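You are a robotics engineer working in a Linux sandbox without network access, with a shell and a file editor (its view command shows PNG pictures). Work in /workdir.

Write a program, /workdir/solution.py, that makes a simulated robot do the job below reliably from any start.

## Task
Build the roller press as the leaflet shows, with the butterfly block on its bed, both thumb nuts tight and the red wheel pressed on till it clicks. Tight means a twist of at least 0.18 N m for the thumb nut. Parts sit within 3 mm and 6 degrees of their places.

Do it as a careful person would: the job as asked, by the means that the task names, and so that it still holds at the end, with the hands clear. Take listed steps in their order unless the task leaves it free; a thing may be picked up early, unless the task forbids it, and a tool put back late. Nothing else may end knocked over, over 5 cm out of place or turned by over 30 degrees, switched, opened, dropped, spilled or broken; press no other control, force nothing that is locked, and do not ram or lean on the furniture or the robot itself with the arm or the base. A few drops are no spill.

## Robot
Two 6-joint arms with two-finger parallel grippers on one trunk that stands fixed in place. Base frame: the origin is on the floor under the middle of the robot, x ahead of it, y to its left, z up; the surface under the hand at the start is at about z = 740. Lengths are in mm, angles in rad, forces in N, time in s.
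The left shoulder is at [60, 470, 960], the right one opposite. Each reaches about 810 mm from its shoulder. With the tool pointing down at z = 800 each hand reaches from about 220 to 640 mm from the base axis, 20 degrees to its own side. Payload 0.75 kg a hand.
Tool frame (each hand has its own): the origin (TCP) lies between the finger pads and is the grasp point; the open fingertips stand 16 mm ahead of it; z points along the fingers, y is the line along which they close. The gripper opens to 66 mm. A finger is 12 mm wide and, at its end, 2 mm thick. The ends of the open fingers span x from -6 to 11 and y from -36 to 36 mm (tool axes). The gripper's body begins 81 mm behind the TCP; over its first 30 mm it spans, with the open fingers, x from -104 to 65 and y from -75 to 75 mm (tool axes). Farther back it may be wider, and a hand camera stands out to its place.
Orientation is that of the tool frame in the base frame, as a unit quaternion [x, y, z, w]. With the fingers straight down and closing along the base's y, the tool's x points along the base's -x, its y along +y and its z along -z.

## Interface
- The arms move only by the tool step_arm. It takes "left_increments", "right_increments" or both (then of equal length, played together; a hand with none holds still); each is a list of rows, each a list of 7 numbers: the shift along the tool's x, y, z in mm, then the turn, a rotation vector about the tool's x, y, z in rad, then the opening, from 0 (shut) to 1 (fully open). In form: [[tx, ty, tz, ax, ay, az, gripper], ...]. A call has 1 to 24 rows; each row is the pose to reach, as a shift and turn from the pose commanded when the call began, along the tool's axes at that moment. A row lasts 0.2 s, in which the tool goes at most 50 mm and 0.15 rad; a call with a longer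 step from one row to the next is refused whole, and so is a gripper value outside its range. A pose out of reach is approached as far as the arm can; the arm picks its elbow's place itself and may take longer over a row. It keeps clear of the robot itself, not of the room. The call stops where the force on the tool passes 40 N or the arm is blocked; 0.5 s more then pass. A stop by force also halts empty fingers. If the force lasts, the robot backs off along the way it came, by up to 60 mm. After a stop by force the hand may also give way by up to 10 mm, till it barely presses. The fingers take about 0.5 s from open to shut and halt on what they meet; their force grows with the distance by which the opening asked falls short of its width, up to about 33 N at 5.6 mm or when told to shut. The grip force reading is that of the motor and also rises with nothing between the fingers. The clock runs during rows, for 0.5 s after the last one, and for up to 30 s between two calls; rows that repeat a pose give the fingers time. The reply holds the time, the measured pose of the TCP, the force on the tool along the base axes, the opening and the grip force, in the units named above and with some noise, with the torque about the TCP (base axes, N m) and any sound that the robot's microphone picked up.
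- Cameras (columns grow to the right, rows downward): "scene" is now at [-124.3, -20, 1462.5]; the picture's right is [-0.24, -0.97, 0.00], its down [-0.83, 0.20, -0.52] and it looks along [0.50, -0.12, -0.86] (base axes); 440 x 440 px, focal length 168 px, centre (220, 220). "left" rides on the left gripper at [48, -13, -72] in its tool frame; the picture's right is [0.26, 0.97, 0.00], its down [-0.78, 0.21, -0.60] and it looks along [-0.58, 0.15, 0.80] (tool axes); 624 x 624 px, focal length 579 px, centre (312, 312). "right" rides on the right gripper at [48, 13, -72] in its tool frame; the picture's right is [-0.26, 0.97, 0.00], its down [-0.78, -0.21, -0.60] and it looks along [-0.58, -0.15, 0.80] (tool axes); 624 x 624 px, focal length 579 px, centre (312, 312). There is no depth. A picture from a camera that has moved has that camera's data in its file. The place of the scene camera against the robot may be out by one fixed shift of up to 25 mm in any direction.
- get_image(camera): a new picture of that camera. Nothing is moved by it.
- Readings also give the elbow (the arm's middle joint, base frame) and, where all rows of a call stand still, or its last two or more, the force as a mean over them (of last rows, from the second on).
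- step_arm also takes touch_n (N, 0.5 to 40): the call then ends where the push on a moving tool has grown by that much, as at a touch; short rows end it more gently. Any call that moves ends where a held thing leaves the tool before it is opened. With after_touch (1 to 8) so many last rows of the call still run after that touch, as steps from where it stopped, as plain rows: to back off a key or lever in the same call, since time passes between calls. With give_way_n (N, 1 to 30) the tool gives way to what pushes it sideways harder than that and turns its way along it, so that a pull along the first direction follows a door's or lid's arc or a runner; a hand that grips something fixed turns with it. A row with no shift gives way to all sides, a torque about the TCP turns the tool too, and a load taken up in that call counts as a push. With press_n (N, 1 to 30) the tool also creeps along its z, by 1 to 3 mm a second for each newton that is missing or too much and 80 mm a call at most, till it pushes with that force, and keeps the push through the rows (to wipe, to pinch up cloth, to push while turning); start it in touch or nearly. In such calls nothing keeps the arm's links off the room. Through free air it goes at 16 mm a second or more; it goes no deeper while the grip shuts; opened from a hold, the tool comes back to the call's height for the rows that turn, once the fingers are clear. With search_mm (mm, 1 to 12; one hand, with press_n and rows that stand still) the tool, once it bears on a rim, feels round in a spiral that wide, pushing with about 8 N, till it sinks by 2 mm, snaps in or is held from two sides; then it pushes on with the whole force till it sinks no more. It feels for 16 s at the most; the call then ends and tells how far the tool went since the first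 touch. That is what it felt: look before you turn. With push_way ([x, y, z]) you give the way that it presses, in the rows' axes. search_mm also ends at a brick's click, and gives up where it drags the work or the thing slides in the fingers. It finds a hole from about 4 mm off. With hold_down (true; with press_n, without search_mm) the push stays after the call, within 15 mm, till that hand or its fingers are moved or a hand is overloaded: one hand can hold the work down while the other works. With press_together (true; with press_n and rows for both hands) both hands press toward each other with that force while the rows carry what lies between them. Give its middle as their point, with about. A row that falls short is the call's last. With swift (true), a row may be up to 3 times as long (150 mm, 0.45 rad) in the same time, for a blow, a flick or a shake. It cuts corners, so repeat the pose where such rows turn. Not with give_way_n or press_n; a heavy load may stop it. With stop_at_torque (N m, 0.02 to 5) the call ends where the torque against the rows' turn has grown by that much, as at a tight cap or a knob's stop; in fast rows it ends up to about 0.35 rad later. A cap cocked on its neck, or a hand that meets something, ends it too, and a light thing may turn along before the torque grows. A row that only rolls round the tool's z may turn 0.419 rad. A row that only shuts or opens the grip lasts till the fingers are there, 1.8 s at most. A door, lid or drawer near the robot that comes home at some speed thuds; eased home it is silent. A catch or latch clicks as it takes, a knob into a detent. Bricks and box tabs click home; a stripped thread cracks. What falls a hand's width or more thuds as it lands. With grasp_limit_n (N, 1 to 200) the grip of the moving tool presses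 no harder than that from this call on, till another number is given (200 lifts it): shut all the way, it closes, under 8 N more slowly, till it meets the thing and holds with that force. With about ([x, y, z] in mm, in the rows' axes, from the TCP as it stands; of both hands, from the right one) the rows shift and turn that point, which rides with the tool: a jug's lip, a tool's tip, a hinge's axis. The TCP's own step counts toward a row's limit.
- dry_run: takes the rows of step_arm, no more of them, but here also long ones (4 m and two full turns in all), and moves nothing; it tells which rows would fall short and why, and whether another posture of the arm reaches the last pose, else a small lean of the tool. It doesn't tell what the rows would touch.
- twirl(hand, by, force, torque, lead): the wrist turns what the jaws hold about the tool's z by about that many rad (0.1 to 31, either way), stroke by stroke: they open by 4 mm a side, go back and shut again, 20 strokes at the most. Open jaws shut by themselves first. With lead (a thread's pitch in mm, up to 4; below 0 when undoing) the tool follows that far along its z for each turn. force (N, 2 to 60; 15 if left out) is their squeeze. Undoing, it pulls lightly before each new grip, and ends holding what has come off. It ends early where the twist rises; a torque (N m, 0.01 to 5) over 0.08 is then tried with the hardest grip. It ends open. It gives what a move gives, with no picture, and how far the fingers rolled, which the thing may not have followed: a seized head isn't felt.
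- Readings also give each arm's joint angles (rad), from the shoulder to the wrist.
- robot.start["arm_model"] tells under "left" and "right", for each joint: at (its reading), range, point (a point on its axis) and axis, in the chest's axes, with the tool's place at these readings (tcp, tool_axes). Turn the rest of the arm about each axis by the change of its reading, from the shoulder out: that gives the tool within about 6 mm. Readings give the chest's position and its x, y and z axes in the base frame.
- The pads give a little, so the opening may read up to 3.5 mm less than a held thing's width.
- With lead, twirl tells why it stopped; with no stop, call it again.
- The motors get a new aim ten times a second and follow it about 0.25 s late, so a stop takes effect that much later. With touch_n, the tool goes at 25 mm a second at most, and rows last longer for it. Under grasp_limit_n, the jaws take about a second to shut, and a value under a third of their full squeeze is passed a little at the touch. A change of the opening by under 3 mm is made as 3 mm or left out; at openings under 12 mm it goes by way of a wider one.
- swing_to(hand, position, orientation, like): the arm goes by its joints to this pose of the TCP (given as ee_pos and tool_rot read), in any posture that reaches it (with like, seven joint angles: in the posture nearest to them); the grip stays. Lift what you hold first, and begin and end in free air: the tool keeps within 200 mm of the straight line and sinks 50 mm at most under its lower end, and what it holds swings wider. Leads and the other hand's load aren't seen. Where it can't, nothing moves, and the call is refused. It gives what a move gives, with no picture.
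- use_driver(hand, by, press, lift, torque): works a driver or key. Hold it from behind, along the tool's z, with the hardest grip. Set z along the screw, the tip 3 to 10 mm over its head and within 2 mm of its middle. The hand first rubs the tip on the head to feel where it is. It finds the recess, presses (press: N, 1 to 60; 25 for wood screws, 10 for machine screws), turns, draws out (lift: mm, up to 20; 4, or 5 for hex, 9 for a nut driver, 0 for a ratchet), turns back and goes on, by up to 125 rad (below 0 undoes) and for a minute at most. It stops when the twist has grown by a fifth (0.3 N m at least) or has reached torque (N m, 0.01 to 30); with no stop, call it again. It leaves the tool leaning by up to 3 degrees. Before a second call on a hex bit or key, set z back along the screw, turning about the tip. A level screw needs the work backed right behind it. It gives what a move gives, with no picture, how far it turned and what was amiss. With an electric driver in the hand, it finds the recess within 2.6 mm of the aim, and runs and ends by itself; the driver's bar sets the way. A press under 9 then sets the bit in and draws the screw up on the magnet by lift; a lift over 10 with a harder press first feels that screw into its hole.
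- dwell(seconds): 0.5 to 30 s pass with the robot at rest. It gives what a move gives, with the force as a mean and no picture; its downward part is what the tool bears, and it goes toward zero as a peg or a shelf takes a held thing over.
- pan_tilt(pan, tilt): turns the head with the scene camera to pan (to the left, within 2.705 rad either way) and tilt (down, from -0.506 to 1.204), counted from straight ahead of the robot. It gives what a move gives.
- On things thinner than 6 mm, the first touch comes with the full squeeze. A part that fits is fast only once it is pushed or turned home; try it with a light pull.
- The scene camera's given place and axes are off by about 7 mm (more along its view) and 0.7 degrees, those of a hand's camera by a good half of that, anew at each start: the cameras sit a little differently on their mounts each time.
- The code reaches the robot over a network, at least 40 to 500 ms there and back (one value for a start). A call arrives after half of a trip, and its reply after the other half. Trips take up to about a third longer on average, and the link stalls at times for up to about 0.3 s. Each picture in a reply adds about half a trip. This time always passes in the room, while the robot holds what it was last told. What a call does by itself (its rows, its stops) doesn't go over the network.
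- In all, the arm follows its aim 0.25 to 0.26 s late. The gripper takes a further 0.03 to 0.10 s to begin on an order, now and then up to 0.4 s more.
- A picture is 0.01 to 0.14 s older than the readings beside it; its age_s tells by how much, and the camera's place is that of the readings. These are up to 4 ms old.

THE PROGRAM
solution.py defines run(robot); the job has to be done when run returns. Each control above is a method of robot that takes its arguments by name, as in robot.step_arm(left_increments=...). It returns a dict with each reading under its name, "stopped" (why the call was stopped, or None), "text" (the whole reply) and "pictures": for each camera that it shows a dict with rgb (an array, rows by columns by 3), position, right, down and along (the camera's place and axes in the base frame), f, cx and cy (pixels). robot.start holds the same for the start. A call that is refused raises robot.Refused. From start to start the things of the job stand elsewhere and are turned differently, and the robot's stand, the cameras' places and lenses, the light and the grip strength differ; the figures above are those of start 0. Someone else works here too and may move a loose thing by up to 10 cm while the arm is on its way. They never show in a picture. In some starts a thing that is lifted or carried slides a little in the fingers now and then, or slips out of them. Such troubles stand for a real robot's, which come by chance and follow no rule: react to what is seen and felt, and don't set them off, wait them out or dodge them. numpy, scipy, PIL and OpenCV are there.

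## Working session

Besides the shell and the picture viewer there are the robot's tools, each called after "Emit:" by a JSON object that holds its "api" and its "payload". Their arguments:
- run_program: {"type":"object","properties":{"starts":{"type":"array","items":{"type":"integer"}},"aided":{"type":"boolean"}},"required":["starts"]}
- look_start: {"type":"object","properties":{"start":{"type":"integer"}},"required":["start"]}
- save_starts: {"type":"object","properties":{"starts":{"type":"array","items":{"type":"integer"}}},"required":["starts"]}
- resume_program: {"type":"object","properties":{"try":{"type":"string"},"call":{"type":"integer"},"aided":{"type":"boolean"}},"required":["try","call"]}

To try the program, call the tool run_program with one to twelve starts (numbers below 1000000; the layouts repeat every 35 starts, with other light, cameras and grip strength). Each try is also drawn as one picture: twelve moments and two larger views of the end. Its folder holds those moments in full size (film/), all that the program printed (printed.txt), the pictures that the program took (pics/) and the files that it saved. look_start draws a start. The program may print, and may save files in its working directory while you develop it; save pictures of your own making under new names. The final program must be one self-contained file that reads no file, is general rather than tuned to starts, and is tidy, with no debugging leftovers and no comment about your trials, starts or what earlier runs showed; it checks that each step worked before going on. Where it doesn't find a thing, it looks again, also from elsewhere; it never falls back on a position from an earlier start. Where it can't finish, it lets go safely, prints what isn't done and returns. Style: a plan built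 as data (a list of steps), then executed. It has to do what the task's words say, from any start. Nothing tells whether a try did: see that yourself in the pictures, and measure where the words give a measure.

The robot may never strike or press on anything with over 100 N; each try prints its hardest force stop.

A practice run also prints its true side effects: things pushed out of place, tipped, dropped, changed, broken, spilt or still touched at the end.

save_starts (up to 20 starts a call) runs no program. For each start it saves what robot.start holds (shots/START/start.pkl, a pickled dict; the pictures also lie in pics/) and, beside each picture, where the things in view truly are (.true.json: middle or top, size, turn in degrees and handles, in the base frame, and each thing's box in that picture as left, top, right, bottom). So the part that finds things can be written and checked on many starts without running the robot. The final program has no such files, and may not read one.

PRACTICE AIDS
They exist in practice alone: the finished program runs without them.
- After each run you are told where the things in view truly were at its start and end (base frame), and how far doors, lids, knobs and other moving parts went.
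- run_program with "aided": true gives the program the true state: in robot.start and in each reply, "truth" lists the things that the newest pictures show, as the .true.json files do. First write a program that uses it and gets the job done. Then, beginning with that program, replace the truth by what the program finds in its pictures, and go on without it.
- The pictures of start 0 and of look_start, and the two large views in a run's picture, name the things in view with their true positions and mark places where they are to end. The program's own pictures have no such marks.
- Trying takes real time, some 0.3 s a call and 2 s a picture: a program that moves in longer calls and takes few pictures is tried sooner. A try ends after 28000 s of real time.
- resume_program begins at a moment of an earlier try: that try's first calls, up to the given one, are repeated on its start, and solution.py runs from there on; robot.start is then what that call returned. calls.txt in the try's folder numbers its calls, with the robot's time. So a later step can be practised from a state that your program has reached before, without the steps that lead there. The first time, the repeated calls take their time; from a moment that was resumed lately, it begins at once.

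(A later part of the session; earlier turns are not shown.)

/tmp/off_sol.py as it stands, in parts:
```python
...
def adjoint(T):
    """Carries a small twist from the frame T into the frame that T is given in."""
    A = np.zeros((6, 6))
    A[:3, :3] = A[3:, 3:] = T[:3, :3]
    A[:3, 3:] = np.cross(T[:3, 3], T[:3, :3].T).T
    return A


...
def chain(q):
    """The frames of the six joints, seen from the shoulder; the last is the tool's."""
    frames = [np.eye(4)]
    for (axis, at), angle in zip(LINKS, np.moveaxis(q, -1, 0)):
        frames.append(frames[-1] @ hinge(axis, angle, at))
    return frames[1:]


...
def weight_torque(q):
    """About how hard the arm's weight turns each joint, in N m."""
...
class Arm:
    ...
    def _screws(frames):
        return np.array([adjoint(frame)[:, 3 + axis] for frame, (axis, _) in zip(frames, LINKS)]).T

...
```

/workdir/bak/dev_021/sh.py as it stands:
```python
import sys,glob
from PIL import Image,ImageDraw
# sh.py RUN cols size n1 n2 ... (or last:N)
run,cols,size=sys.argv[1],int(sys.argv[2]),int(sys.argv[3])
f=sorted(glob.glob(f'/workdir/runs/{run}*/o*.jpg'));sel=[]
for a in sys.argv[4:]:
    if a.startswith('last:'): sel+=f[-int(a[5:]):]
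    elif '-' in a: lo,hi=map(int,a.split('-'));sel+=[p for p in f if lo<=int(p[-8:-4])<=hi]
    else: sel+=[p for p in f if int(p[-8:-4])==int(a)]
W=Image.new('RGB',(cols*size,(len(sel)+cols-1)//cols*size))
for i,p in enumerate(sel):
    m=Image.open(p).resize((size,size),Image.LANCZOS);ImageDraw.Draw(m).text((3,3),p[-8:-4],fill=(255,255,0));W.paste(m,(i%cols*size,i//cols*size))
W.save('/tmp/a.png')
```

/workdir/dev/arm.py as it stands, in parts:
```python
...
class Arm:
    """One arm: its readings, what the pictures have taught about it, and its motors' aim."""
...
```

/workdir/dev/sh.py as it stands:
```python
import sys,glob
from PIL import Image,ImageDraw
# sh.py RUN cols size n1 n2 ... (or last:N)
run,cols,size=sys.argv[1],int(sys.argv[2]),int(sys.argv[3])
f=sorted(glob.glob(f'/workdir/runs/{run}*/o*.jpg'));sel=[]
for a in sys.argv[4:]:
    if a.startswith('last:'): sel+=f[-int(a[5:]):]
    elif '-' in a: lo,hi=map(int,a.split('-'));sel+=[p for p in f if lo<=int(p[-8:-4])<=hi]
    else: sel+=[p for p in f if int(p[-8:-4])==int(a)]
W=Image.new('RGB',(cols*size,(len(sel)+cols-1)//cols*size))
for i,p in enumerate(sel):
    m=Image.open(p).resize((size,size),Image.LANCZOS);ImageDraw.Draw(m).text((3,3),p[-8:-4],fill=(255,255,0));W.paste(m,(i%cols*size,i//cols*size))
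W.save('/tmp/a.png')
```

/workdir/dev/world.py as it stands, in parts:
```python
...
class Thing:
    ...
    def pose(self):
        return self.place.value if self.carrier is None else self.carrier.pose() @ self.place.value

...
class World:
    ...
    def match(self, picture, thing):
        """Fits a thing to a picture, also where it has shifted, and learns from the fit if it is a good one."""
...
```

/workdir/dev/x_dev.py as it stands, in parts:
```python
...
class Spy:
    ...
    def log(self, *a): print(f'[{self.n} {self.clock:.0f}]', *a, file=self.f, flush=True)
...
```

```bash
cd /workdir; cat > dev/lg.sh <<'E'
# lg.sh RUN_startN 'from-pattern' 'to-pattern' [grep -v pattern] [lines]
awk "/$2/{f=1} f{print} f&&/${3:-ZZZZ}/{exit}" /workdir/runs/$1/log.txt | grep -v "${4:-ZZZZ}" | sed "s/; the commanded.*measured one//g; s/\['//; s/'\]//; s/-0\.0/0/g; s/ 0\.0/ 0/g; s/  */ /g" | cut -c1-${W:-150} | head -${5:-60}
E
sh dev/lg.sh 026_start6 'STEP 15' 'GIVE' 'see l' 48; sh dev/lg.sh 026_start10 'STEP 15' 'GIVE' 'see l\|exam' 60 | tail -32
```

```text
[355 634] STEP 15 wheel
[355 634] take left wheel lean 20 w 49 385.7 169.4 770.6 0 0.6 -93.8
[360 647] exam wheel e67 p100 s100 u4 385.6 169.5 770.7 0 0.6 -93.8
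[365 654] took 48.3 0.9 0 -0.2 0 0.1 0
[375 673] see r base e83 p97 s33 u1 | drive e77 p99 s61 u2 | wheel e71 p99 s91 u4 off 20.2 -2.4 -0.3 -0.3 0.2 0
[376 673] attend eyes 2 q -0.9 0.5 1.9 -0.4 0.5 -2.1
[377 675] bring 16 off 16.8 0 0.2 -0.1 0.1 -0.1 F -2.8 4.3 1.3 w 48.3
[378 675] see r base e84 p97 s32 u0 | drive e78 p99 s61 u1 | wheel e71 p98 s79 u2 off 16.8 0.1 0.2 -0.1 0.1 -0.1
[380 678] adv off 2.0 1.8 3.1 -0.7 0.5 -0.5 F 1.1 0.7 -3.5 w 48.3
[381 678] see r base e81 p97 s32 u0 | drive e85 p98 s51 u5 | wheel e71 p93 s58 u0 off 2.5 -0.3 2.3 -0.7 1.0 -1.1
[382 678] ENTERED wheel
[389 695] adv 0.3 0.8 -1.0
[390 696] step_arm {} STOP:stopped in row 4 (right hand): the force on the tool passed its limit at 44 N (the readings are from after the stop)
[391 697] TROUBLE stopped in row 4 (right hand): the force on the tool passed its limit at 44 N (the readings are from after the stop)
[393 698] release [] F 1.1 2.4 -0.5 w 0
[397 704] STEP 15 wheel
[403 714] see r base e80 p99 s34 u2 | drive e72 p99 s55 u8 | wheel e68 p98 s81 u4 off 22.0 0 -0.2 0 0.4 -0.3
[404 714] attend eyes 2 q -0.9 0.5 1.9 -0.4 0.6 -2.1
[405 717] bring 16 off 16.4 2.7 -0.6 0.2 0 0.1 F -2.8 4.2 1.4 w 48.3
[406 717] see r base e79 p99 s34 u3 | drive e73 p98 s55 u3 | wheel e67 p95 s85 u3 off 16.4 2.8 -0.8 0.2 0.2 0.1
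[408 719] bring 14 off 14.6 0.5 -0.7 0.2 -0.4 0.3 F -3.3 4.2 1.2 w 48.3
[409 719] see r base e80 p99 s34 u1 | drive e74 p98 s55 u3 | wheel e68 p98 s82 u2 off 14.6 0.7 -0.8 0.2 -0.3 0.3
[411 722] adv off 4.2 -1.9 1.4 -0.6 0.6 0.6 F 1.6 2.1 -2.8 w 48.3
[412 722] SHOVED drive roller 0.45->0.73
[412 722] see r base e81 p99 s34 u1 | drive e73 p95 s50 u1 | wheel e65 p95 s65 u1 off 9.1 -0.6 2.2 -0.6 0.8 0.7
[413 722] not in wheel
[414 728] jig off 1.9 3.5 4.6 -1.0 1.1 -0.1 F 0.8 -1.8 -3.4 w 48.3
[415 728] SHOVED base 0.14->0.75
[415 728] see r base e75 p98 s31 u3 | drive e73 p94 s46 u9 | wheel e66 p98 s79 u1 off 9.1 8.1 4.3 -1.0 2.0 1.2
[416 728] not in wheel
[417 735] jig off 3.5 9.2 7.3 -1.9 1.9 0.6 F -0.4 0.7 -1.6 w 48.3
[418 735] SHOVED base 0.15->0.62
[418 735] see r base e62 p96 s31 u2 | drive e36 p84 s56 u10 | wheel e65 p98 s80 u1 off 9.7 18.1 6.5 -1.9 2.8 3.4
[419 735] not in wheel
[421 739] bring 23.0 off 24.5 -0.2 -0.1 -0.1 0 0.1 F -4.0 5.0 -0.1 w 48.3
[422 739] see r base e72 p96 s31 u1 | drive e36 p86 s55 u4 | wheel e69 p96 s88 u1 off 24.5 -0.1 -0.3 -0.1 0.4 -0.2
[424 742] bring 16 off 15.8 -1.4 0.1 -0.3 0 0 F -2.8 4.9 1.8 w 48.3
[425 742] see r base e66 p96 s32 u1 | drive e17 p86 s48 u3 | wheel e67 p75 s81 u3 off 15.7 -1.5 0 -0.3 0 0
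[427 746] adv off 9.8 -1.6 -0.5 0.3 -0.2 0.3 F -1.5 7.9 -1.4 w 48.3
[428 746] see r base e70 p96 s32 u1 | drive e27 p85 s52 u4 | wheel e61 p75 s73 u1 off 9.9 -1.6 -0.7 0.3 0.5 0
[429 746] not in wheel
[430 752] jig off 4.2 1.0 2.9 0.1 0.2 -0.3 F -1.0 2.5 -1.9 w 48.3
[431 752] SHOVED base 0.13->0.65
[431 752] see r base e65 p97 s29 u2 | drive e40 p83 s50 u10 | wheel e64 p92 s78 u4 off 9.7 10.4 2.8 0.1 1.2 2.0
[432 752] not in wheel
[433 759] jig off 1.8 12.4 7.2 -0.7 1.0 2.3 F 1.6 -0.8 -1.1 w 48.3
[434 759] see r base e16 p89 s29 u4 | drive e27 p73 s39 u10 | wheel e67 p72 s74 u1 off 2.1 12.3 7.1 -0.7 1.6 2.4
[435 759] not in wheel
[371 689] jig off 1.2 4.3 5.0 -1.4 0.8 -0.9 F 0.9 -2.1 -1.9 w 48.3
[372 689] SHOVED drive roller 0.32->0.81
[372 689] see r base e12 p81 s29 u3 | drive e81 p91 s46 u2 | wheel e66 p84 s64 u2 off 8.6 9.5 5.2 -1.4 1.5 1.6
[373 689] not in wheel
[374 695] jig off 2.2 9.1 7.2 -2.4 2.5 0.4 F 1.1 -0.9 -3.6 w 48.3
[375 695] SHOVED drive roller 0.16->0.72
[375 695] see r base e10 p74 s29 u2 | drive e72 p94 s32 u3 | wheel e66 p80 s57 u2 off 8.2 21.0 6.1 -2.4 2.9 4.1
[376 695] not in wheel
[378 700] bring 23.0 off 24.3 1.4 -0.8 0.2 -0.2 -0.3 F -3.9 4.6 0.9 w 48.3
[379 700] see r base e9 p73 s30 u1 | drive e78 p93 s31 u5 | wheel e67 p97 s83 u1 off 23.4 3.3 -1.4 0.2 0.7 0.8
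[381 702] bring 16 off 17.6 2.6 -0.9 0.3 -0.4 -0.4 F -2.5 2.6 1.7 w 48.3
[382 702] see r base e10 p75 s30 u1 | drive e78 p92 s32 u3 | wheel e65 p94 s84 u2 off 17.5 2.9 -1.3 0.3 -0.1 -0.3
[384 704] bring 14 off 12.8 -0.5 -0.1 -0.3 0.1 0 F -2.5 4.5 1.8 w 48.3
[385 704] see r base e12 p73 s30 u1 | drive e78 p92 s32 u2 | wheel e68 p99 s83 u2 off 12.8 -0.3 -0.3 -0.3 0.3 0.1
[387 707] adv off 7.6 -1.4 0.1 -0.3 0.7 0.1 F -0.9 6.4 -1.8 w 48.3
[388 707] see r base e13 p74 s27 u1 | drive e72 p93 s31 u6 | wheel e62 p99 s83 u1 off 9.2 -2.3 0.5 -0.3 1.1 -0.8
[389 707] not in wheel
[390 714] jig off 3.7 -0.4 1.9 -1.2 1.7 -1.1 F 0.3 1.6 -2.8 w 48.3
[391 714] SHOVED drive roller 0.33->0.70
[391 714] see r base e12 p61 s28 u4 | drive e70 p80 s33 u2 | wheel e65 p68 s71 u2 off 8.4 9.6 1.4 -1.2 3.5 3.1
[392 714] not in wheel
[393 720] jig off 4.2 10.1 1.7 -2.0 3.3 1.6 F 0.5 2.2 -2.2 w 48.3
[394 720] SHOVED drive roller 0.29->0.65
[394 720] see r base e11 p54 s26 u3 | drive e65 p82 s34 u1 | wheel e68 p67 s50 u1 off 8.5 16.8 1.9 -2.0 3.7 3.2
[395 720] not in wheel
[397 726] bring 23.0 off 22.7 0.9 0.2 -0.2 0.1 -0.4 F -4.3 4.7 1.0 w 48.3
[398 726] see r base e12 p51 s29 u5 | drive e67 p85 s33 u2 | wheel e67 p94 s67 u1 off 22.0 0.1 -0.3 -0.2 0.5 -0.7
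[400 728] bring 16 off 17.8 -0.7 -0.6 0.1 0 0 F -4.5 5.7 0.1 w 48.3
[401 728] see r base e11 p55 s29 u5 | drive e67 p87 s33 u0 | wheel e63 p89 s65 u1 off 17.7 -0.7 -0.6 0.1 0 0
[403 732] adv off -2.1 3.5 2.6 -0.4 1.2 -0.2 F 1.1 0.5 -2.9 w 48.3
[404 732] SHOVED drive roller 0.40->0.81
[404 732] see r base e18 p65 s20 u8 | drive e81 p94 s33 u0 | wheel e53 p32 s57 u4 off -0.9 -0.4 2.6 -0.4 1.1 -1.4
```

```bash
cd /workdir/dev; cat > /tmp/t.py <<'E'
from dv import *
R=[]
for f in sorted(glob.glob('/workdir/runs/026*/motors.txt')):
    M=np.loadtxt(f);out=[]
    for side in (0,1):
        m=M[M[:,1]==side];q,aim,F,T=m[:,2:8],m[:,8:14],m[:,20:23],m[:,23:26]
        tau=[]
        for qq,f_,t_ in zip(q,F,T):
            fr=chain(qq);J=adjoint(pose(-fr[-1][:3,3]))@Arm._screws(fr)
            tau.append(J[:3].T@f_/1000+J[3:].T@t_)
        tau=np.array(tau);G=weight_torque(q);e=(aim-q)*1000
        R.append((tau,G,e,m))
tau,G,e,m=(np.vstack(x) for x in zip(*R))
for j in range(6):
    A=np.c_[tau[:,j],G[:,j] if j else 0*G[:,j],np.ones(len(e))]
    c=np.linalg.lstsq(A,e[:,j],rcond=None)[0];r=e[:,j]-A@c
    A2=np.c_[e[:,j],A[:,1:]];c2=np.linalg.lstsq(A2,tau[:,j],rcond=None)[0]
    print(j,'e on tau: k',round(-1000/c[0],1),c.round(2),'res',r.std().round(1),'| tau on e: k',round(-1000*c2[0],1),'res',(tau[:,j]-A2@c2).std().round(2),'tau sd',tau[:,j].std().round(2), 'e range',np.percentile(e[:,j],[.1,5,95,99.9]).round(0))
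k=np.argsort(-np.linalg.norm(m[:,20:23],axis=1))[:14]
for i in k: print(m[i,20:23],m[i,23:26],'tau',tau[i].round(1),'e',e[i].round(0))
E
python3 - < /tmp/t.py; grep -n "^38[89]\|^39[01]" ../runs/026_start6/calls.txt; grep "^38[6-9]\|^39[0-3]" ../runs/026_start6/motors.txt | awk '{printf "%s %s |",$1,$2; for(i=3;i<=8;i++) printf " %.3f",$i; printf " |"; for(i=9;i<=14;i++) printf " %.0f",($i-$(i-6))*1000; print " |",$21,$22,$23,$24,$25,$26}'
```

```text
0 e on tau: k 76.6 [-13.06   0.     0.24] res 5.1 | tau on e: k 63.1 res 0.35 tau sd 0.84 e range [-27.  -5.  29.  84.]
1 e on tau: k 219.4 [-4.56 -1.39 -7.15] res 10.5 | tau on e: k 66.2 res 1.27 tau sd 1.52 e range [-54. -40.  -0.  24.]
2 e on tau: k 368.6 [-2.71 -2.23  1.35] res 5.9 | tau on e: k 138.2 res 1.33 tau sd 1.68 e range [-30. -18.   6.  22.]
3 e on tau: k 84.8 [-11.79  -8.62   0.28] res 3.2 | tau on e: k 47.0 res 0.2 tau sd 0.31 e range [-16.  -5.  10.  31.]
4 e on tau: k 903.6 [-1.11 -7.26 -0.9 ] res 5.0 | tau on e: k 53.1 res 1.09 tau sd 1.12 e range [-24.  -9.   8.  15.]
5 e on tau: k 10.4 [-96.61   0.     0.08] res 5.0 | tau on e: k 7.3 res 0.04 tau sd 0.08 e range [-58.  -8.   9.  63.]
[-16.3 -15.4  26.7] [1.66 0.69 1.02] tau [  1.  -12.9  -2.5   0.5   2.   -0.4] e [-14.  38.  -3.  -4.  -4.  26.]
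[-17.1 -15.   26.3] [1.95 0.48 1.05] tau [  1.5 -12.9  -2.7   0.7   1.9  -0.4] e [-22.  39.   6.  -6.  -3.  31.]
[  7.7 -21.5  21. ] [ 0.05 -0.15  0.2 ] tau [-7.5 -6.6  1.3 -2.8  3.  -0.2] e [110.  14. -15.  38. -14.  16.]
[-20.1 -14.9  14.9] [ 0.26 -0.16  0.08] tau [-0.9 -3.6  3.7 -0.2  4.8 -0.1] e [ 26.   4. -23.   3. -16.  19.]
[-13.3 -18.5  13.3] [-0.07  0.33  0.38] tau [-4.3 -3.   3.2 -1.6  4.6 -0.4] e [ 67.  -3. -10.  21. -28.  44.]
[-10.9 -20.3  11.4] [-0.24 -0.09 -0.48] tau [-3.3 -1.6  4.7 -0.9  4.7  0.5] e [ 55.   2. -30.  11. -15. -45.]
[-14.  -16.6  12.8] [-0.2   0.32  0.31] tau [-3.3 -2.7  3.5 -1.3  4.6 -0.3] e [ 41.  -2. -13.  13. -31.  28.]
[-12.6 -18.5  10.8] [ 0.12 -0.42 -0.33] tau [-2.  -1.7  4.5 -0.6  4.1  0.3] e [ 35.   1. -26.   5. -19. -27.]
[-14.7 -16.6   6.4] [ 0.23 -0.33  0.15] tau [-1.8  0.1  4.2 -0.4  4.  -0.1] e [ 17.   2. -30.   4.  -7.  13.]
[-12.4 -16.8   9.1] [ 0.27 -0.37  0.  ] tau [-1.2 -1.1  4.7 -0.4  3.8  0. ] e [ 14.   2. -28.   9.  -6.  -3.]
[-13.4 -15.8   8. ] [ 0.33 -0.07  0.11] tau [-1.3 -0.8  4.  -0.4  3.9 -0.1] e [ 19.  -3. -23.   3.  -9.  13.]
[ -5.6 -19.2   9.5] [-0.19 -0.04 -0.49] tau [-5.1 -1.5  3.7 -1.4  3.8  0.5] e [ 69.  -4. -17.  17. -22. -54.]
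[ -2.6 -19.7   9.5] [1.54 0.26 0.09] tau [-5.1 -2.5  2.7 -0.5  2.8  0.2] e [ 64.   2. -17.   4.  -1. -20.]
[ -8.7 -17.9   8.6] [ 0.16 -0.18 -0.2 ] tau [-2.1 -0.7  4.8 -0.6  3.7  0.2] e [ 31.  -8. -16.  10. -23. -17.]
388:388 692.6 s step_arm
389:389 694.6 s step_arm
390:390 696.0 s step_arm
391:391 696.8 s swing_to
386 0 | 1.036 0.457 1.483 -0.023 1.246 -0.499 | -5 -4 -3 2 -2 -7 | 0.9 1.5 2.4 -0.14 0.05 -0.02
387 0 | 1.036 0.460 1.484 -0.022 1.246 -0.503 | -5 -6 -4 2 -1 -3 | -0.6 -0.6 1.7 -0.04 -0.03 -0.01
388 0 | 1.036 0.493 1.499 -0.021 1.197 -0.501 | 2 -10 13 2 -17 3 | 1.8 2.3 3.2 -0.16 0.04 -0.01
389 0 | 1.037 0.497 1.515 -0.022 1.180 -0.499 | -2 10 9 4 2 -4 | 0.4 0.6 14.8 0.03 -0.02 0.01
392 1 | -0.225 -0.399 2.108 0.037 1.428 -0.265 | -1 -12 -4 1 -1 -1 | -2.7 0.7 -0.3 0.02 0.2 0.01
393 0 | 1.036 0.495 1.516 -0.022 1.178 -0.499 | -1 -21 -6 2 -1 -2 | 1.1 2.4 -0.5 -0.2 0.05 0.03
```

```bash
cd /workdir; cat > dev/sum.py <<'E'
"""sum.py RUN [starts]: one token per event"""
import sys,glob,re
for f in sorted(glob.glob(f'/workdir/runs/{sys.argv[1]}_start*/log.txt'),key=lambda f:int(re.findall(r'start(\d+)',f)[0])):
    n=re.findall(r'start(\d+)',f)[0]
    if sys.argv[2:] and n not in sys.argv[2:]: continue
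    o=[]
    for l in open(f):
        m=re.match(r'\[(\d+) (\d+)\] *(.*)',l)
        if not m: o.append('EXC' if l.startswith(('Type','Value','Index','Attr','Key','Name','numpy')) else '');continue
        c,t,x=m.groups();w=x.split()
        if w[0]=='STEP': o.append(f'\n  {c}:{w[2][:5]}{w[1]}' if len(sys.argv)>2 else f'|{w[2][:3]}{w[1]} ')
        elif w[0]=='take': o.append(w[1][0])
        elif w[0]=='adv' and 'off' in x: o.append('a')
        elif w[0]=='jig': o.append('j')
        elif w[0]=='stroke': o.append('s')
        elif w[0]=='ENTERED': o.append('+')
        elif w[0]=='SLID': o.append('S')
        elif w[0]=='SHOVED': o.append('^'+w[1][:2])
        elif w[0]=='FORGET': o.append('F')
        elif w[0]=='TROUBLE': o.append(f'!{c}')
        elif w[0]=='DONE': v=[float(a) for a in w[-6:]];o.append('(%.1f %.1f %.1f)'%tuple(v[:3]) if max(map(abs,v[:3]))>1.2 else '')
        elif w[0]=='SITED': o.append(f'@{t}')
        elif w[0]=='SURVEY': o.append(x[7:] if len(x)>10 else '')
    print(n,''.join(o),f'T{t}')
E
python3 dev/sum.py 026 | cut -c1-420
```

```text
0 F[('bearing', 1)]r@259|bed5 lSaj^baS+|bed6 lS!176|bed6 !178!180!182|bed7 rF!184|bed7 rF!188!190!192|top9 laSjjSSa+F!248|top9 !353 T624
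1 Fr@236|che0 l!113|che0 la+|che1 laS+^ch|bri12 ra+|thu13 rajS+!283|thu13 lF!328|thu14 rajja+F!436|thu14 r!461 T1139
2 FFrr@282|che0 la+|che1 la+|bea2 la+|bea3 la+|dri4 lajjajja+!320|dri4 ra+|whe15 la+!394|whe15 aj^drj^dr^dr^dra^drj^drj^dr^drSaS+!464 T989
3 FFFF[('thumb nut', 0), ('bearing', 1), ('bed', 0)]r@273|bed5 laS+|bed6 lajS+|bed7 raS+(-1.7 0.3 -0.5)|che0 la+|che1 la+|top9 laS+(-1.7 -0.5 0.7)|pre10 ra+(-0.3 -0.8 -2.2)|pre11 rSa+^pr^pr(-0.1 0.3 -2.6) T807
4 FFF[('thumb nut', 1)]r@247|bed5 laj^ba+|bed6 lajj^ba+(-1.3 0.2 -0.5)|bed7 ra+|but8 raa+(-0.2 -0.3 1.4)|top9 lajjSajja+ T568
5 r@217|che0 lajj|che0 aS+|che1 la+|bri12 ra+|thu13 ra+!294|thu13 r!339|thu14 rF!345|thu14 r!355 T922
6 FF[('bearing', 1)]r!97r@292|che0 la+|che1 la+|bea2 la+|bea3 lla+|dri4 la+|whe15 la+!391|whe15 a^drj^baj^baaj^baj^draj^dr+!459 T820
7 r@248|bed5 la+|bed6 lSajjSSSSajjajjSajjSSa+|bed7 ra+|che0 la+|che1 la+|top9 la+|pre10 rSa+j^pr!410|pre10 !412|pre11 !418|pre11 !420 T807
8 FFFF[('thumb nut', 1)]r@264|bed5 la^bajja+^ba|bed6 l!181|bed6 lS!197!199!201|bed7 raSjSjajSjSajSjSajSjSSSajjSajj!328|bed7 ajjSajjajjajjajja+F!443!445!447|top9 lF!452|top9 FF!558!560!562!564!566 T989
9 F[('bearing', 1)]r!112r@302|che0 la+|che1 la+|bri12 ra+|thu13 ra+!303|thu13 l^ba!349|thu14 ra+!408|thu14 r^th!454 T1333
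10 [('pressure block', 1)]r@268|che0 la+|che1 l^baa+|bea2 la+|bea3 la^ch+|dri4 la+!292|dri4 ra+|whe15 la^drj^baj^dr^ba^draj^drj^draj^drj^dra^dr+^baF!438|whe15 F!542 T964
11 FF[('thumb nut', 0), ('bearing', 1)]r@269|bed5 la^bajj^baa+|bed6 lajjSSa+|bed7 ra+(-2.1 -0.2 -1.1)|che0 la+|che1 la+|top9 !336|top9 !338|pre10 ra+F!372|pre10 FFra+!437|pre11 rF!445|pre11 FFF!549 T996
```

```bash
cd /workdir; W=135 sh dev/lg.sh 026_start4 'STEP 9' 'DONE' 'see l' 40 | sed 's/base e[^|]*|//' | tail -n +4; W=135 sh dev/lg.sh 026_start10 'STEP 4' 'TROUBLE' 'see l' 40 | sed 's/base e[^|]*|//' | tail -n +6; tail -3 /tmp/f1.txt | cut -c1-250; grep -c True /tmp/f1.txt; grep -v True /tmp/f1.txt | cut -c1-300
```

```text
[281 490] took 28.8 0.3 0 -0.2 0 -0.1 0
[292 514] see r  top r e77 p95 s78 u6 off 1.5 -0.6 39.4 0.1 0 -0.5
[293 514] attend eyes 2 q -1.1 0.7 1.1 0 1.2 0.4
[294 516] bring 33 off 0 1.2 33.1 0.1 0 0.3 F 0.5 -0.5 2.0 w 28.8
[295 516] see r  top r e77 p91 s76 u3 off -0.1 1.1 33.0 0.1 -0.1 0.2
[297 518] adv off -6.0 -2.8 16.3 -0.9 1.2 0.1 F -3.0 4.3 -0.3 w 28.8
[298 518] see r  top r e75 p93 s76 u1 off -5.7 -2.7 16.3 -0.9 0.6 -0.2
[299 518] not in top roller
[300 524] jig off -13.2 -5.4 5.0 -1.6 2.8 0 F 1.2 -3.1 0.6 w 28.8
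[301 524] see r  top r e79 p91 s76 u2 off -12.5 -5.3 5.0 -1.6 2.1 -0.3
[302 524] not in top roller
[303 530] jig off -18.3 -7.6 -0.2 -2.3 3.9 -0.5 F -1.3 3.3 5.8 w 28.8
[304 530] SLID 0.60->0.78
[304 530] see r  top r e78 p90 s77 u0 off -17.7 -7.9 0.5 -2.3 -1.2 -0.4
[305 530] not in top roller
[307 535] bring 40.0 off -0.9 -0.1 41.2 -0.1 0.3 0 F -5.5 9.9 -2.2 w 28.8
[308 535] see r  top r e83 p92 s76 u1 off -0.6 0.2 41.0 -0.1 -0.1 -0.5
[310 536] bring 33 off -0.4 0 32.9 0.1 -0.1 0 F 2.0 -1.8 2.4 w 28.8
[311 536] see r  top r e81 p91 s77 u2 off -0.4 0.1 32.7 0.1 -0.2 -0.1
[313 539] adv off -3.2 -1.3 17.5 -0.2 0.6 -0.3 F 1.0 -1.4 1.1 w 28.8
[314 539] see r  top r e76 p93 s76 u1 off -2.9 -1.5 17.6 -0.2 0.1 -0.6
[315 539] not in top roller
[316 544] jig off -9.9 -3.8 5.4 -0.9 2.4 -0.2 F -2.5 4.4 -0.3 w 28.8
[317 544] see r  top r e75 p92 s76 u3 off -9.2 -3.7 5.3 -0.9 1.7 -0.5
[318 544] not in top roller
[319 550] jig off -14.5 -6.2 -0.4 -1.8 3.6 -0.3 F -3.9 7.1 5.5 w 28.8
[320 550] see r  top r e67 p92 s72 u11 off -14.6 -6.8 0.5 -1.7 2.6 1.5
[321 550] not in top roller
[323 555] bring 40.0 off -1.3 -1.5 36.4 -0.1 0.5 -0.2 F -4.5 8.5 -2.7 w 28.8
[324 555] see r  top r e83 p93 s78 u12 off -1.0 -0.8 35.9 -0.1 -1.7 -1.3
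[326 556] bring 33 off -0.6 -1.2 33.0 0 0.1 -0.5 F -5.2 10.5 -1.0 w 28.8
[327 556] see r  top r e80 p91 s77 u4 off -0.5 -0.9 32.9 0 0 -0.6
[329 559] adv off -3.0 -1.0 16.0 0 0.9 -0.6 F -0.7 1.9 -0.7 w 28.8
[330 559] see r  top r e80 p92 s76 u1 off -2.7 -1.1 16.2 0 0.2 -0.8
[331 559] ENTERED top roller
[332 562] bring 0 off 0.6 0.6 0.3 0.1 -0.2 0 F 4.4 -7.0 14.6 w 28.8
[332 562] release off 0.6 0.6 0.3 0.1 -0.2 0 F 4.4 -7.0 14.6 w 28.8
[276 538] attend eyes 2 q -1.1 0.8 1.0 0 1.4 -2.7
[277 540] bring 71 off 2.7 -0.2 66.7 -0.1 -0.4 0.3 F 0.9 -2.3 0.1 w 29.4
[278 540] see r  drive e75 p96 s84 u4 off 2.9 -0.2 66.5 -0.1 -0.5 0.3
[280 542] bring 69 off 0.9 0.1 68.1 0.2 -0.2 0.2 F -4.7 9.0 -2.1 w 29.4
[281 542] see r  drive e79 p93 s84 u1 off 0.9 0.1 68.1 0.2 -0.3 0.2
[283 545] adv off 1.4 1.5 57.1 0.4 -0.5 0 F -2.0 2.0 -0.2 w 29.4
[284 545] see r  drive e77 p92 s75 u0 off 1.5 1.0 56.8 0.4 -0.5 -0.2
[285 545] ENTERED drive roller
[286 551] bring 0 off -0.5 -0.6 0 0.1 -0.1 -0.1 F 0.4 0.3 11.5 w 29.4
[286 551] release off -0.5 -0.6 0 0.1 -0.1 -0.1 F 0.4 0.3 11.5 w 29.4
[291 558] see r  drive e81 p80 s71 u1 off -3.0 -1.6 -0.3 -0.1 0.2 -0.6
[292 558] TROUBLE the drive roller does not sit right
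32 True r10 |ch l10 q0.85 |ch l0 q1.19 |be l-30 q0.86 |be l20 q0.88 |dr l0 q1.05 |be l-10 q0.97 |be l20 q1.43 |be r-10 q1.37 |bu r0 q1.39 |to l0 q0.92 |pr r10 q1.55 |pr r0 q0.85 |br r0 q1.21 |th r0 q1.46 |th r0 q0.72 |wh l-20 r-20 q2.04 q2.10 914s cp
33 True r-10 |ch l20 q1.00 |ch l0 q1.06 |be l20 q0.89 |be r-20 q0.91 |dr l0 q1.11 |be l20 q0.84 |be l20 q1.39 |be r20 q1.47 |bu r20 q0.94 |to l-10 q0.99 |pr r10 q1.62 |pr r-10 q0.97 |br r0 q1.30 |th r0 q1.64 |th r0 q0.84 |wh l-10 r-10 q2.11 q2.11 906
34 True r0 |ch l0 q1.17 |ch l-20 q1.01 |be l-20 q0.75 |be l20 q0.81 |dr l0 q1.13 |be l0 q1.15 |be l20 q0.98 |be r20 q1.01 |bu r0 q1.19 |to l-10 q1.06 |pr r-10 q0.85 |pr r10 q1.59 |br r0 q1.23 |th r0 q0.78 |th r0 q1.57 |wh l-20 q1.77 q2.11 856s cpu26
31
```

```bash
cd /workdir; for s in 7 4; do W=125 sh dev/lg.sh 026_start$s 'STEP 6' 'DONE' 'bring\|see l.*ZZ' 42 | sed 's/base e\([0-9]*\) p[0-9]* s\([0-9]*\) u[0-9]* | bed r/b\1,\2/; s/\[\([0-9]*\) [0-9]*\]/\1/' | tail -n +5 | head -$((s*5)); done
```

```text
149 took 10.8 0.5 0 -0.1 0 0 0
151 see l bed r e67 p99 s62 u0 574.2 183.6 764.0 -0.6 0 91.7
154 see l bed r e58 p70 s62 u0 off -0.3 0 25.6 -0.1 0.1 -0.2
157 SLID 0.60->0.67
157 see r b74,69 e67 p85 s82 u0 off 1.1 0.7 24.1 0.1 -0.8 -0.3
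158 see l b72,17 e58 p73 s62 u3 off 0.5 0.7 24.3 0.1 -0.6 -0.3
158 attend eyes 2 q -1.0 0.8 1.1 -0.3 1.0 -2.3
160 see r b73,70 e68 p82 s90 u1 off 0.3 0.6 19.0 0.1 0.1 0
161 see l b72,16 e54 p72 s62 u0 off 0.1 0.6 19.0 0.1 0.1 0.1
162 adv off -0.3 0.3 11.4 0.3 0.1 0.2 F 1.5 -1.1 10.1 w 10.8
163 see r b70,69 e74 p76 s92 u1 off -0.6 0.3 12.0 0.4 0 0.2
164 see l b76,15 e56 p72 s63 u5 off -0.1 0.6 11.8 0.4 0 0.1
164 not in bed rest
165 jig off 0.8 1.8 11.9 1.2 0 0.1 F -0.2 1.0 9.5 w 10.8
166 see r b72,69 e72 p74 s93 u3 off -0.2 2.0 12.2 1.6 -0.1 0.1
167 see l b74,15 e62 p74 s63 u6 off 0.8 2.2 11.5 1.7 0.1 0.1
167 not in bed rest
168 jig off 1.4 2.8 11.5 2.6 0 0.2 F -1.1 2.5 11.3 w 10.8
169 see r b72,70 e70 p74 s93 u3 off 0.2 2.8 12.0 2.6 0 0.1
170 see l b76,15 e60 p72 s63 u5 off 1.4 3.0 11.4 2.6 -0.1 0.1
170 not in bed rest
173 see r b72,71 e62 p87 s90 u1 off 0.3 -2.4 27.0 0 0 -0.2
174 see l b71,16 e59 p73 s63 u10 off -0.4 -2.0 27.2 0.1 0.1 -0.1
176 SLID 0.48->0.62
176 see r b73,70 e62 p93 s100 u1 off -9.7 -1.6 19.6 0.5 16.5 0.8
177 SLID 0.23->0.57
177 see l b76,15 e62 p73 s63 u1 off 1.2 -1.8 16.9 0.2 0.2 0.3
179 SLID 0.55->0.55
179 see r b73,70 e60 p73 s92 u3 off -2.3 1.5 17.2 0.2 -0.5 -0.4
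180 SLID 0.23->0.56
180 see l b83,14 e61 p73 s63 u0 off 0.8 1.6 15.3 0.2 -0.5 -0.3
181 adv off -0.9 1.1 11.1 0.1 -0.1 -0.2 F 3.4 -5.3 11.1 w 10.8
182 see r b71,69 e73 p74 s90 u2 off -1.2 1.0 12.1 0.1 -0.4 -0.1
183 see l b76,15 e59 p73 s63 u6 off -0.3 0.9 11.6 0.1 -0.7 -0.2
183 not in bed rest
164 took 10.8 0.4 0 0.2 0 0 0
166 see l bed r e68 p98 s61 u1 582.8 157.3 769.3 1.1 0.4 -90.8
170 see l bed r e63 p83 s62 u0 off -2.0 -2.4 23.7 -0.3 0.3 0
173 see r b85,51 e71 p97 s70 u10 off -4.2 -2.9 21.8 -0.4 0.9 0
174 see l base none | bed r e58 p90 s62 u1 off -4.2 -2.9 21.7 -0.4 0.8 0
174 attend eyes 2 q -1.1 0.6 1.5 -0.1 0.7 -2.7
176 see r b84,53 e65 p99 s71 u7 off 0.2 1.7 19.3 -0.2 -0.1 0.1
177 see l b89,6 e58 p90 s61 u1 off 0.6 1.4 19.3 -0.2 -0.2 0.1
178 adv off -0.4 1.5 10.9 -0.3 -0.2 0.1 F -0.4 1.1 10.6 w 10.8
179 see r b84,53 e67 p97 s70 u2 off -1.4 1.3 10.7 -0.5 0.1 0.2
180 see l b74,7 e61 p89 s58 u6 off -1.0 1.3 10.9 -0.3 0 0
180 not in bed rest
181 jig off -2.6 0.5 10.7 -0.5 0.2 0.1 F 2.1 -2.9 7.3 w 10.8
182 see r b84,53 e68 p98 s71 u2 off -2.9 0.7 9.9 -0.3 0.7 0.2
183 see l b66,7 e65 p88 s58 u4 off -2.8 0.7 10.0 -0.3 0.5 0.1
183 not in bed rest
184 jig off -9.9 -1.6 1.6 -0.7 1.8 -0.6 F 0.1 -0.2 2.6 w 10.8
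185 SHOVED base 0.20->0.84
185 see r b84,54 e67 p98 s55 u11 off -3.6 0.6 0.8 -0.7 -0.2 1.4
186 see l b71,7 e64 p88 s56 u15 off -2.1 0.2 1.8 -0.7 -0.5 1.2
```

```bash
cd /workdir; W=175 sh dev/lg.sh 026_start10 '^.405 ' 'TROUBLE' 'see l' 30 | sed 's/base e\([0-9]*\) p[0-9]* s\([0-9]*\) u[0-9]* |/b\1,\2/; s/\[\([0-9]*\) [0-9]*\]/\1/'; grep -hi "sound\|thud\|click\|left the\|slid in the fingers;" runs/026*/log.txt | sed 's/^\[[0-9 ]*\]//' | cut -c1-200 | sort | uniq -c | sort -rn | head -8; cd dev; python3 sh.py 026_start10 3 520 364 404 431
```

```text
405 ENTERED wheel
412 adv 2.8 3.5 8.1
413 press right 0 0 -20.0 [] F 4.8 12.1 9.5 w 0 288.2 -91.9 831.4 177.9 -2.5 -88.7
414 press left -1.3 -7.9 -0.2 279.1 412.5 1010.2 -1.1 -20.2 -1.6 F -0.8 0 -1.4 w 48.3 283.6 412.4 1018.3 -179.0 -0.4 177.9
415 press left -2.0 -11.8 -0.3 275.3 396.5 1010.5 -3.2 -20.1 -3.0 F -0.9 0 -1.3 w 48.3 279.8 396.5 1018.6 -177.1 -0.6 175.8
416 press left -2.7 -15.8 -0.4 270.0 374.7 1011.6 -5.9 -20.1 -4.9 F -3.1 1.0 -1.9 w 48.3 274.5 374.8 1019.7 -174.5 -0.5 172.9
417 press left -3.4 -19.7 -0.5 263.4 346.6 1015.1 -9.4 -20.7 -7.0 F -3.2 1.8 -1.9 w 48.3 267.9 347.0 1023.1 -171.2 0.3 169.6
418 press left -4.0 -23.7 -0.6 254.1 312.9 1019.9 -13.9 -21.4 -9.1 F -2.8 1.8 -2.5 w 48.3 258.7 313.6 1028.0 -167.1 1.3 166.0
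419 press left -4.7 -27.6 -0.7 241.5 274.5 1027.2 -19.3 -22.5 -11.1 F -2.5 2.5 -3.0 w 48.3 246.1 275.6 1035.2 -162.3 2.9 162.2
420 press left -5.4 -31.5 -0.9 225.6 231.8 1039.1 -25.6 -24.2 -12.3 F -1.8 2.3 -1.6 w 48.3 230.2 233.4 1047.0 -156.7 5.4 158.8
421 press left -6.0 -35.5 -1.0 204.3 187.2 1054.1 -32.9 -26.0 -12.9 F -2.5 3.1 -1.9 w 48.3 209.0 189.4 1061.8 -150.5 8.4 155.9
429 see r b11,43 drive e21 p64 s29 u6 | wheel none 204.4 187.6 1054.0 -32.7 -26.3 -13.2
430 SHOVED base 0.35->0.94
430 attend eyes 2 q -0.8 -0.4 2.1 -0.5 1.2 -0.2
431 see r b73,38 drive e16 p56 s30 u1 | wheel none 204.5 187.6 1053.9 -32.7 -26.5 -13.2
432 release 204.6 187.6 1053.9 -32.7 -26.6 -13.1 F 1.6 -0.1 -0.2 w 48.3
434 step_arm {} heard: thud
437 see r b73,39 drive e16 p56 s30 u1 | wheel none 204.7 187.6 1054.0 -32.7 -26.6 -13.1
438 FORGET wheel 204.7 187.5 1054.1
438 TROUBLE the wheel is not in its place
      1  step_arm {}  heard: thud
```

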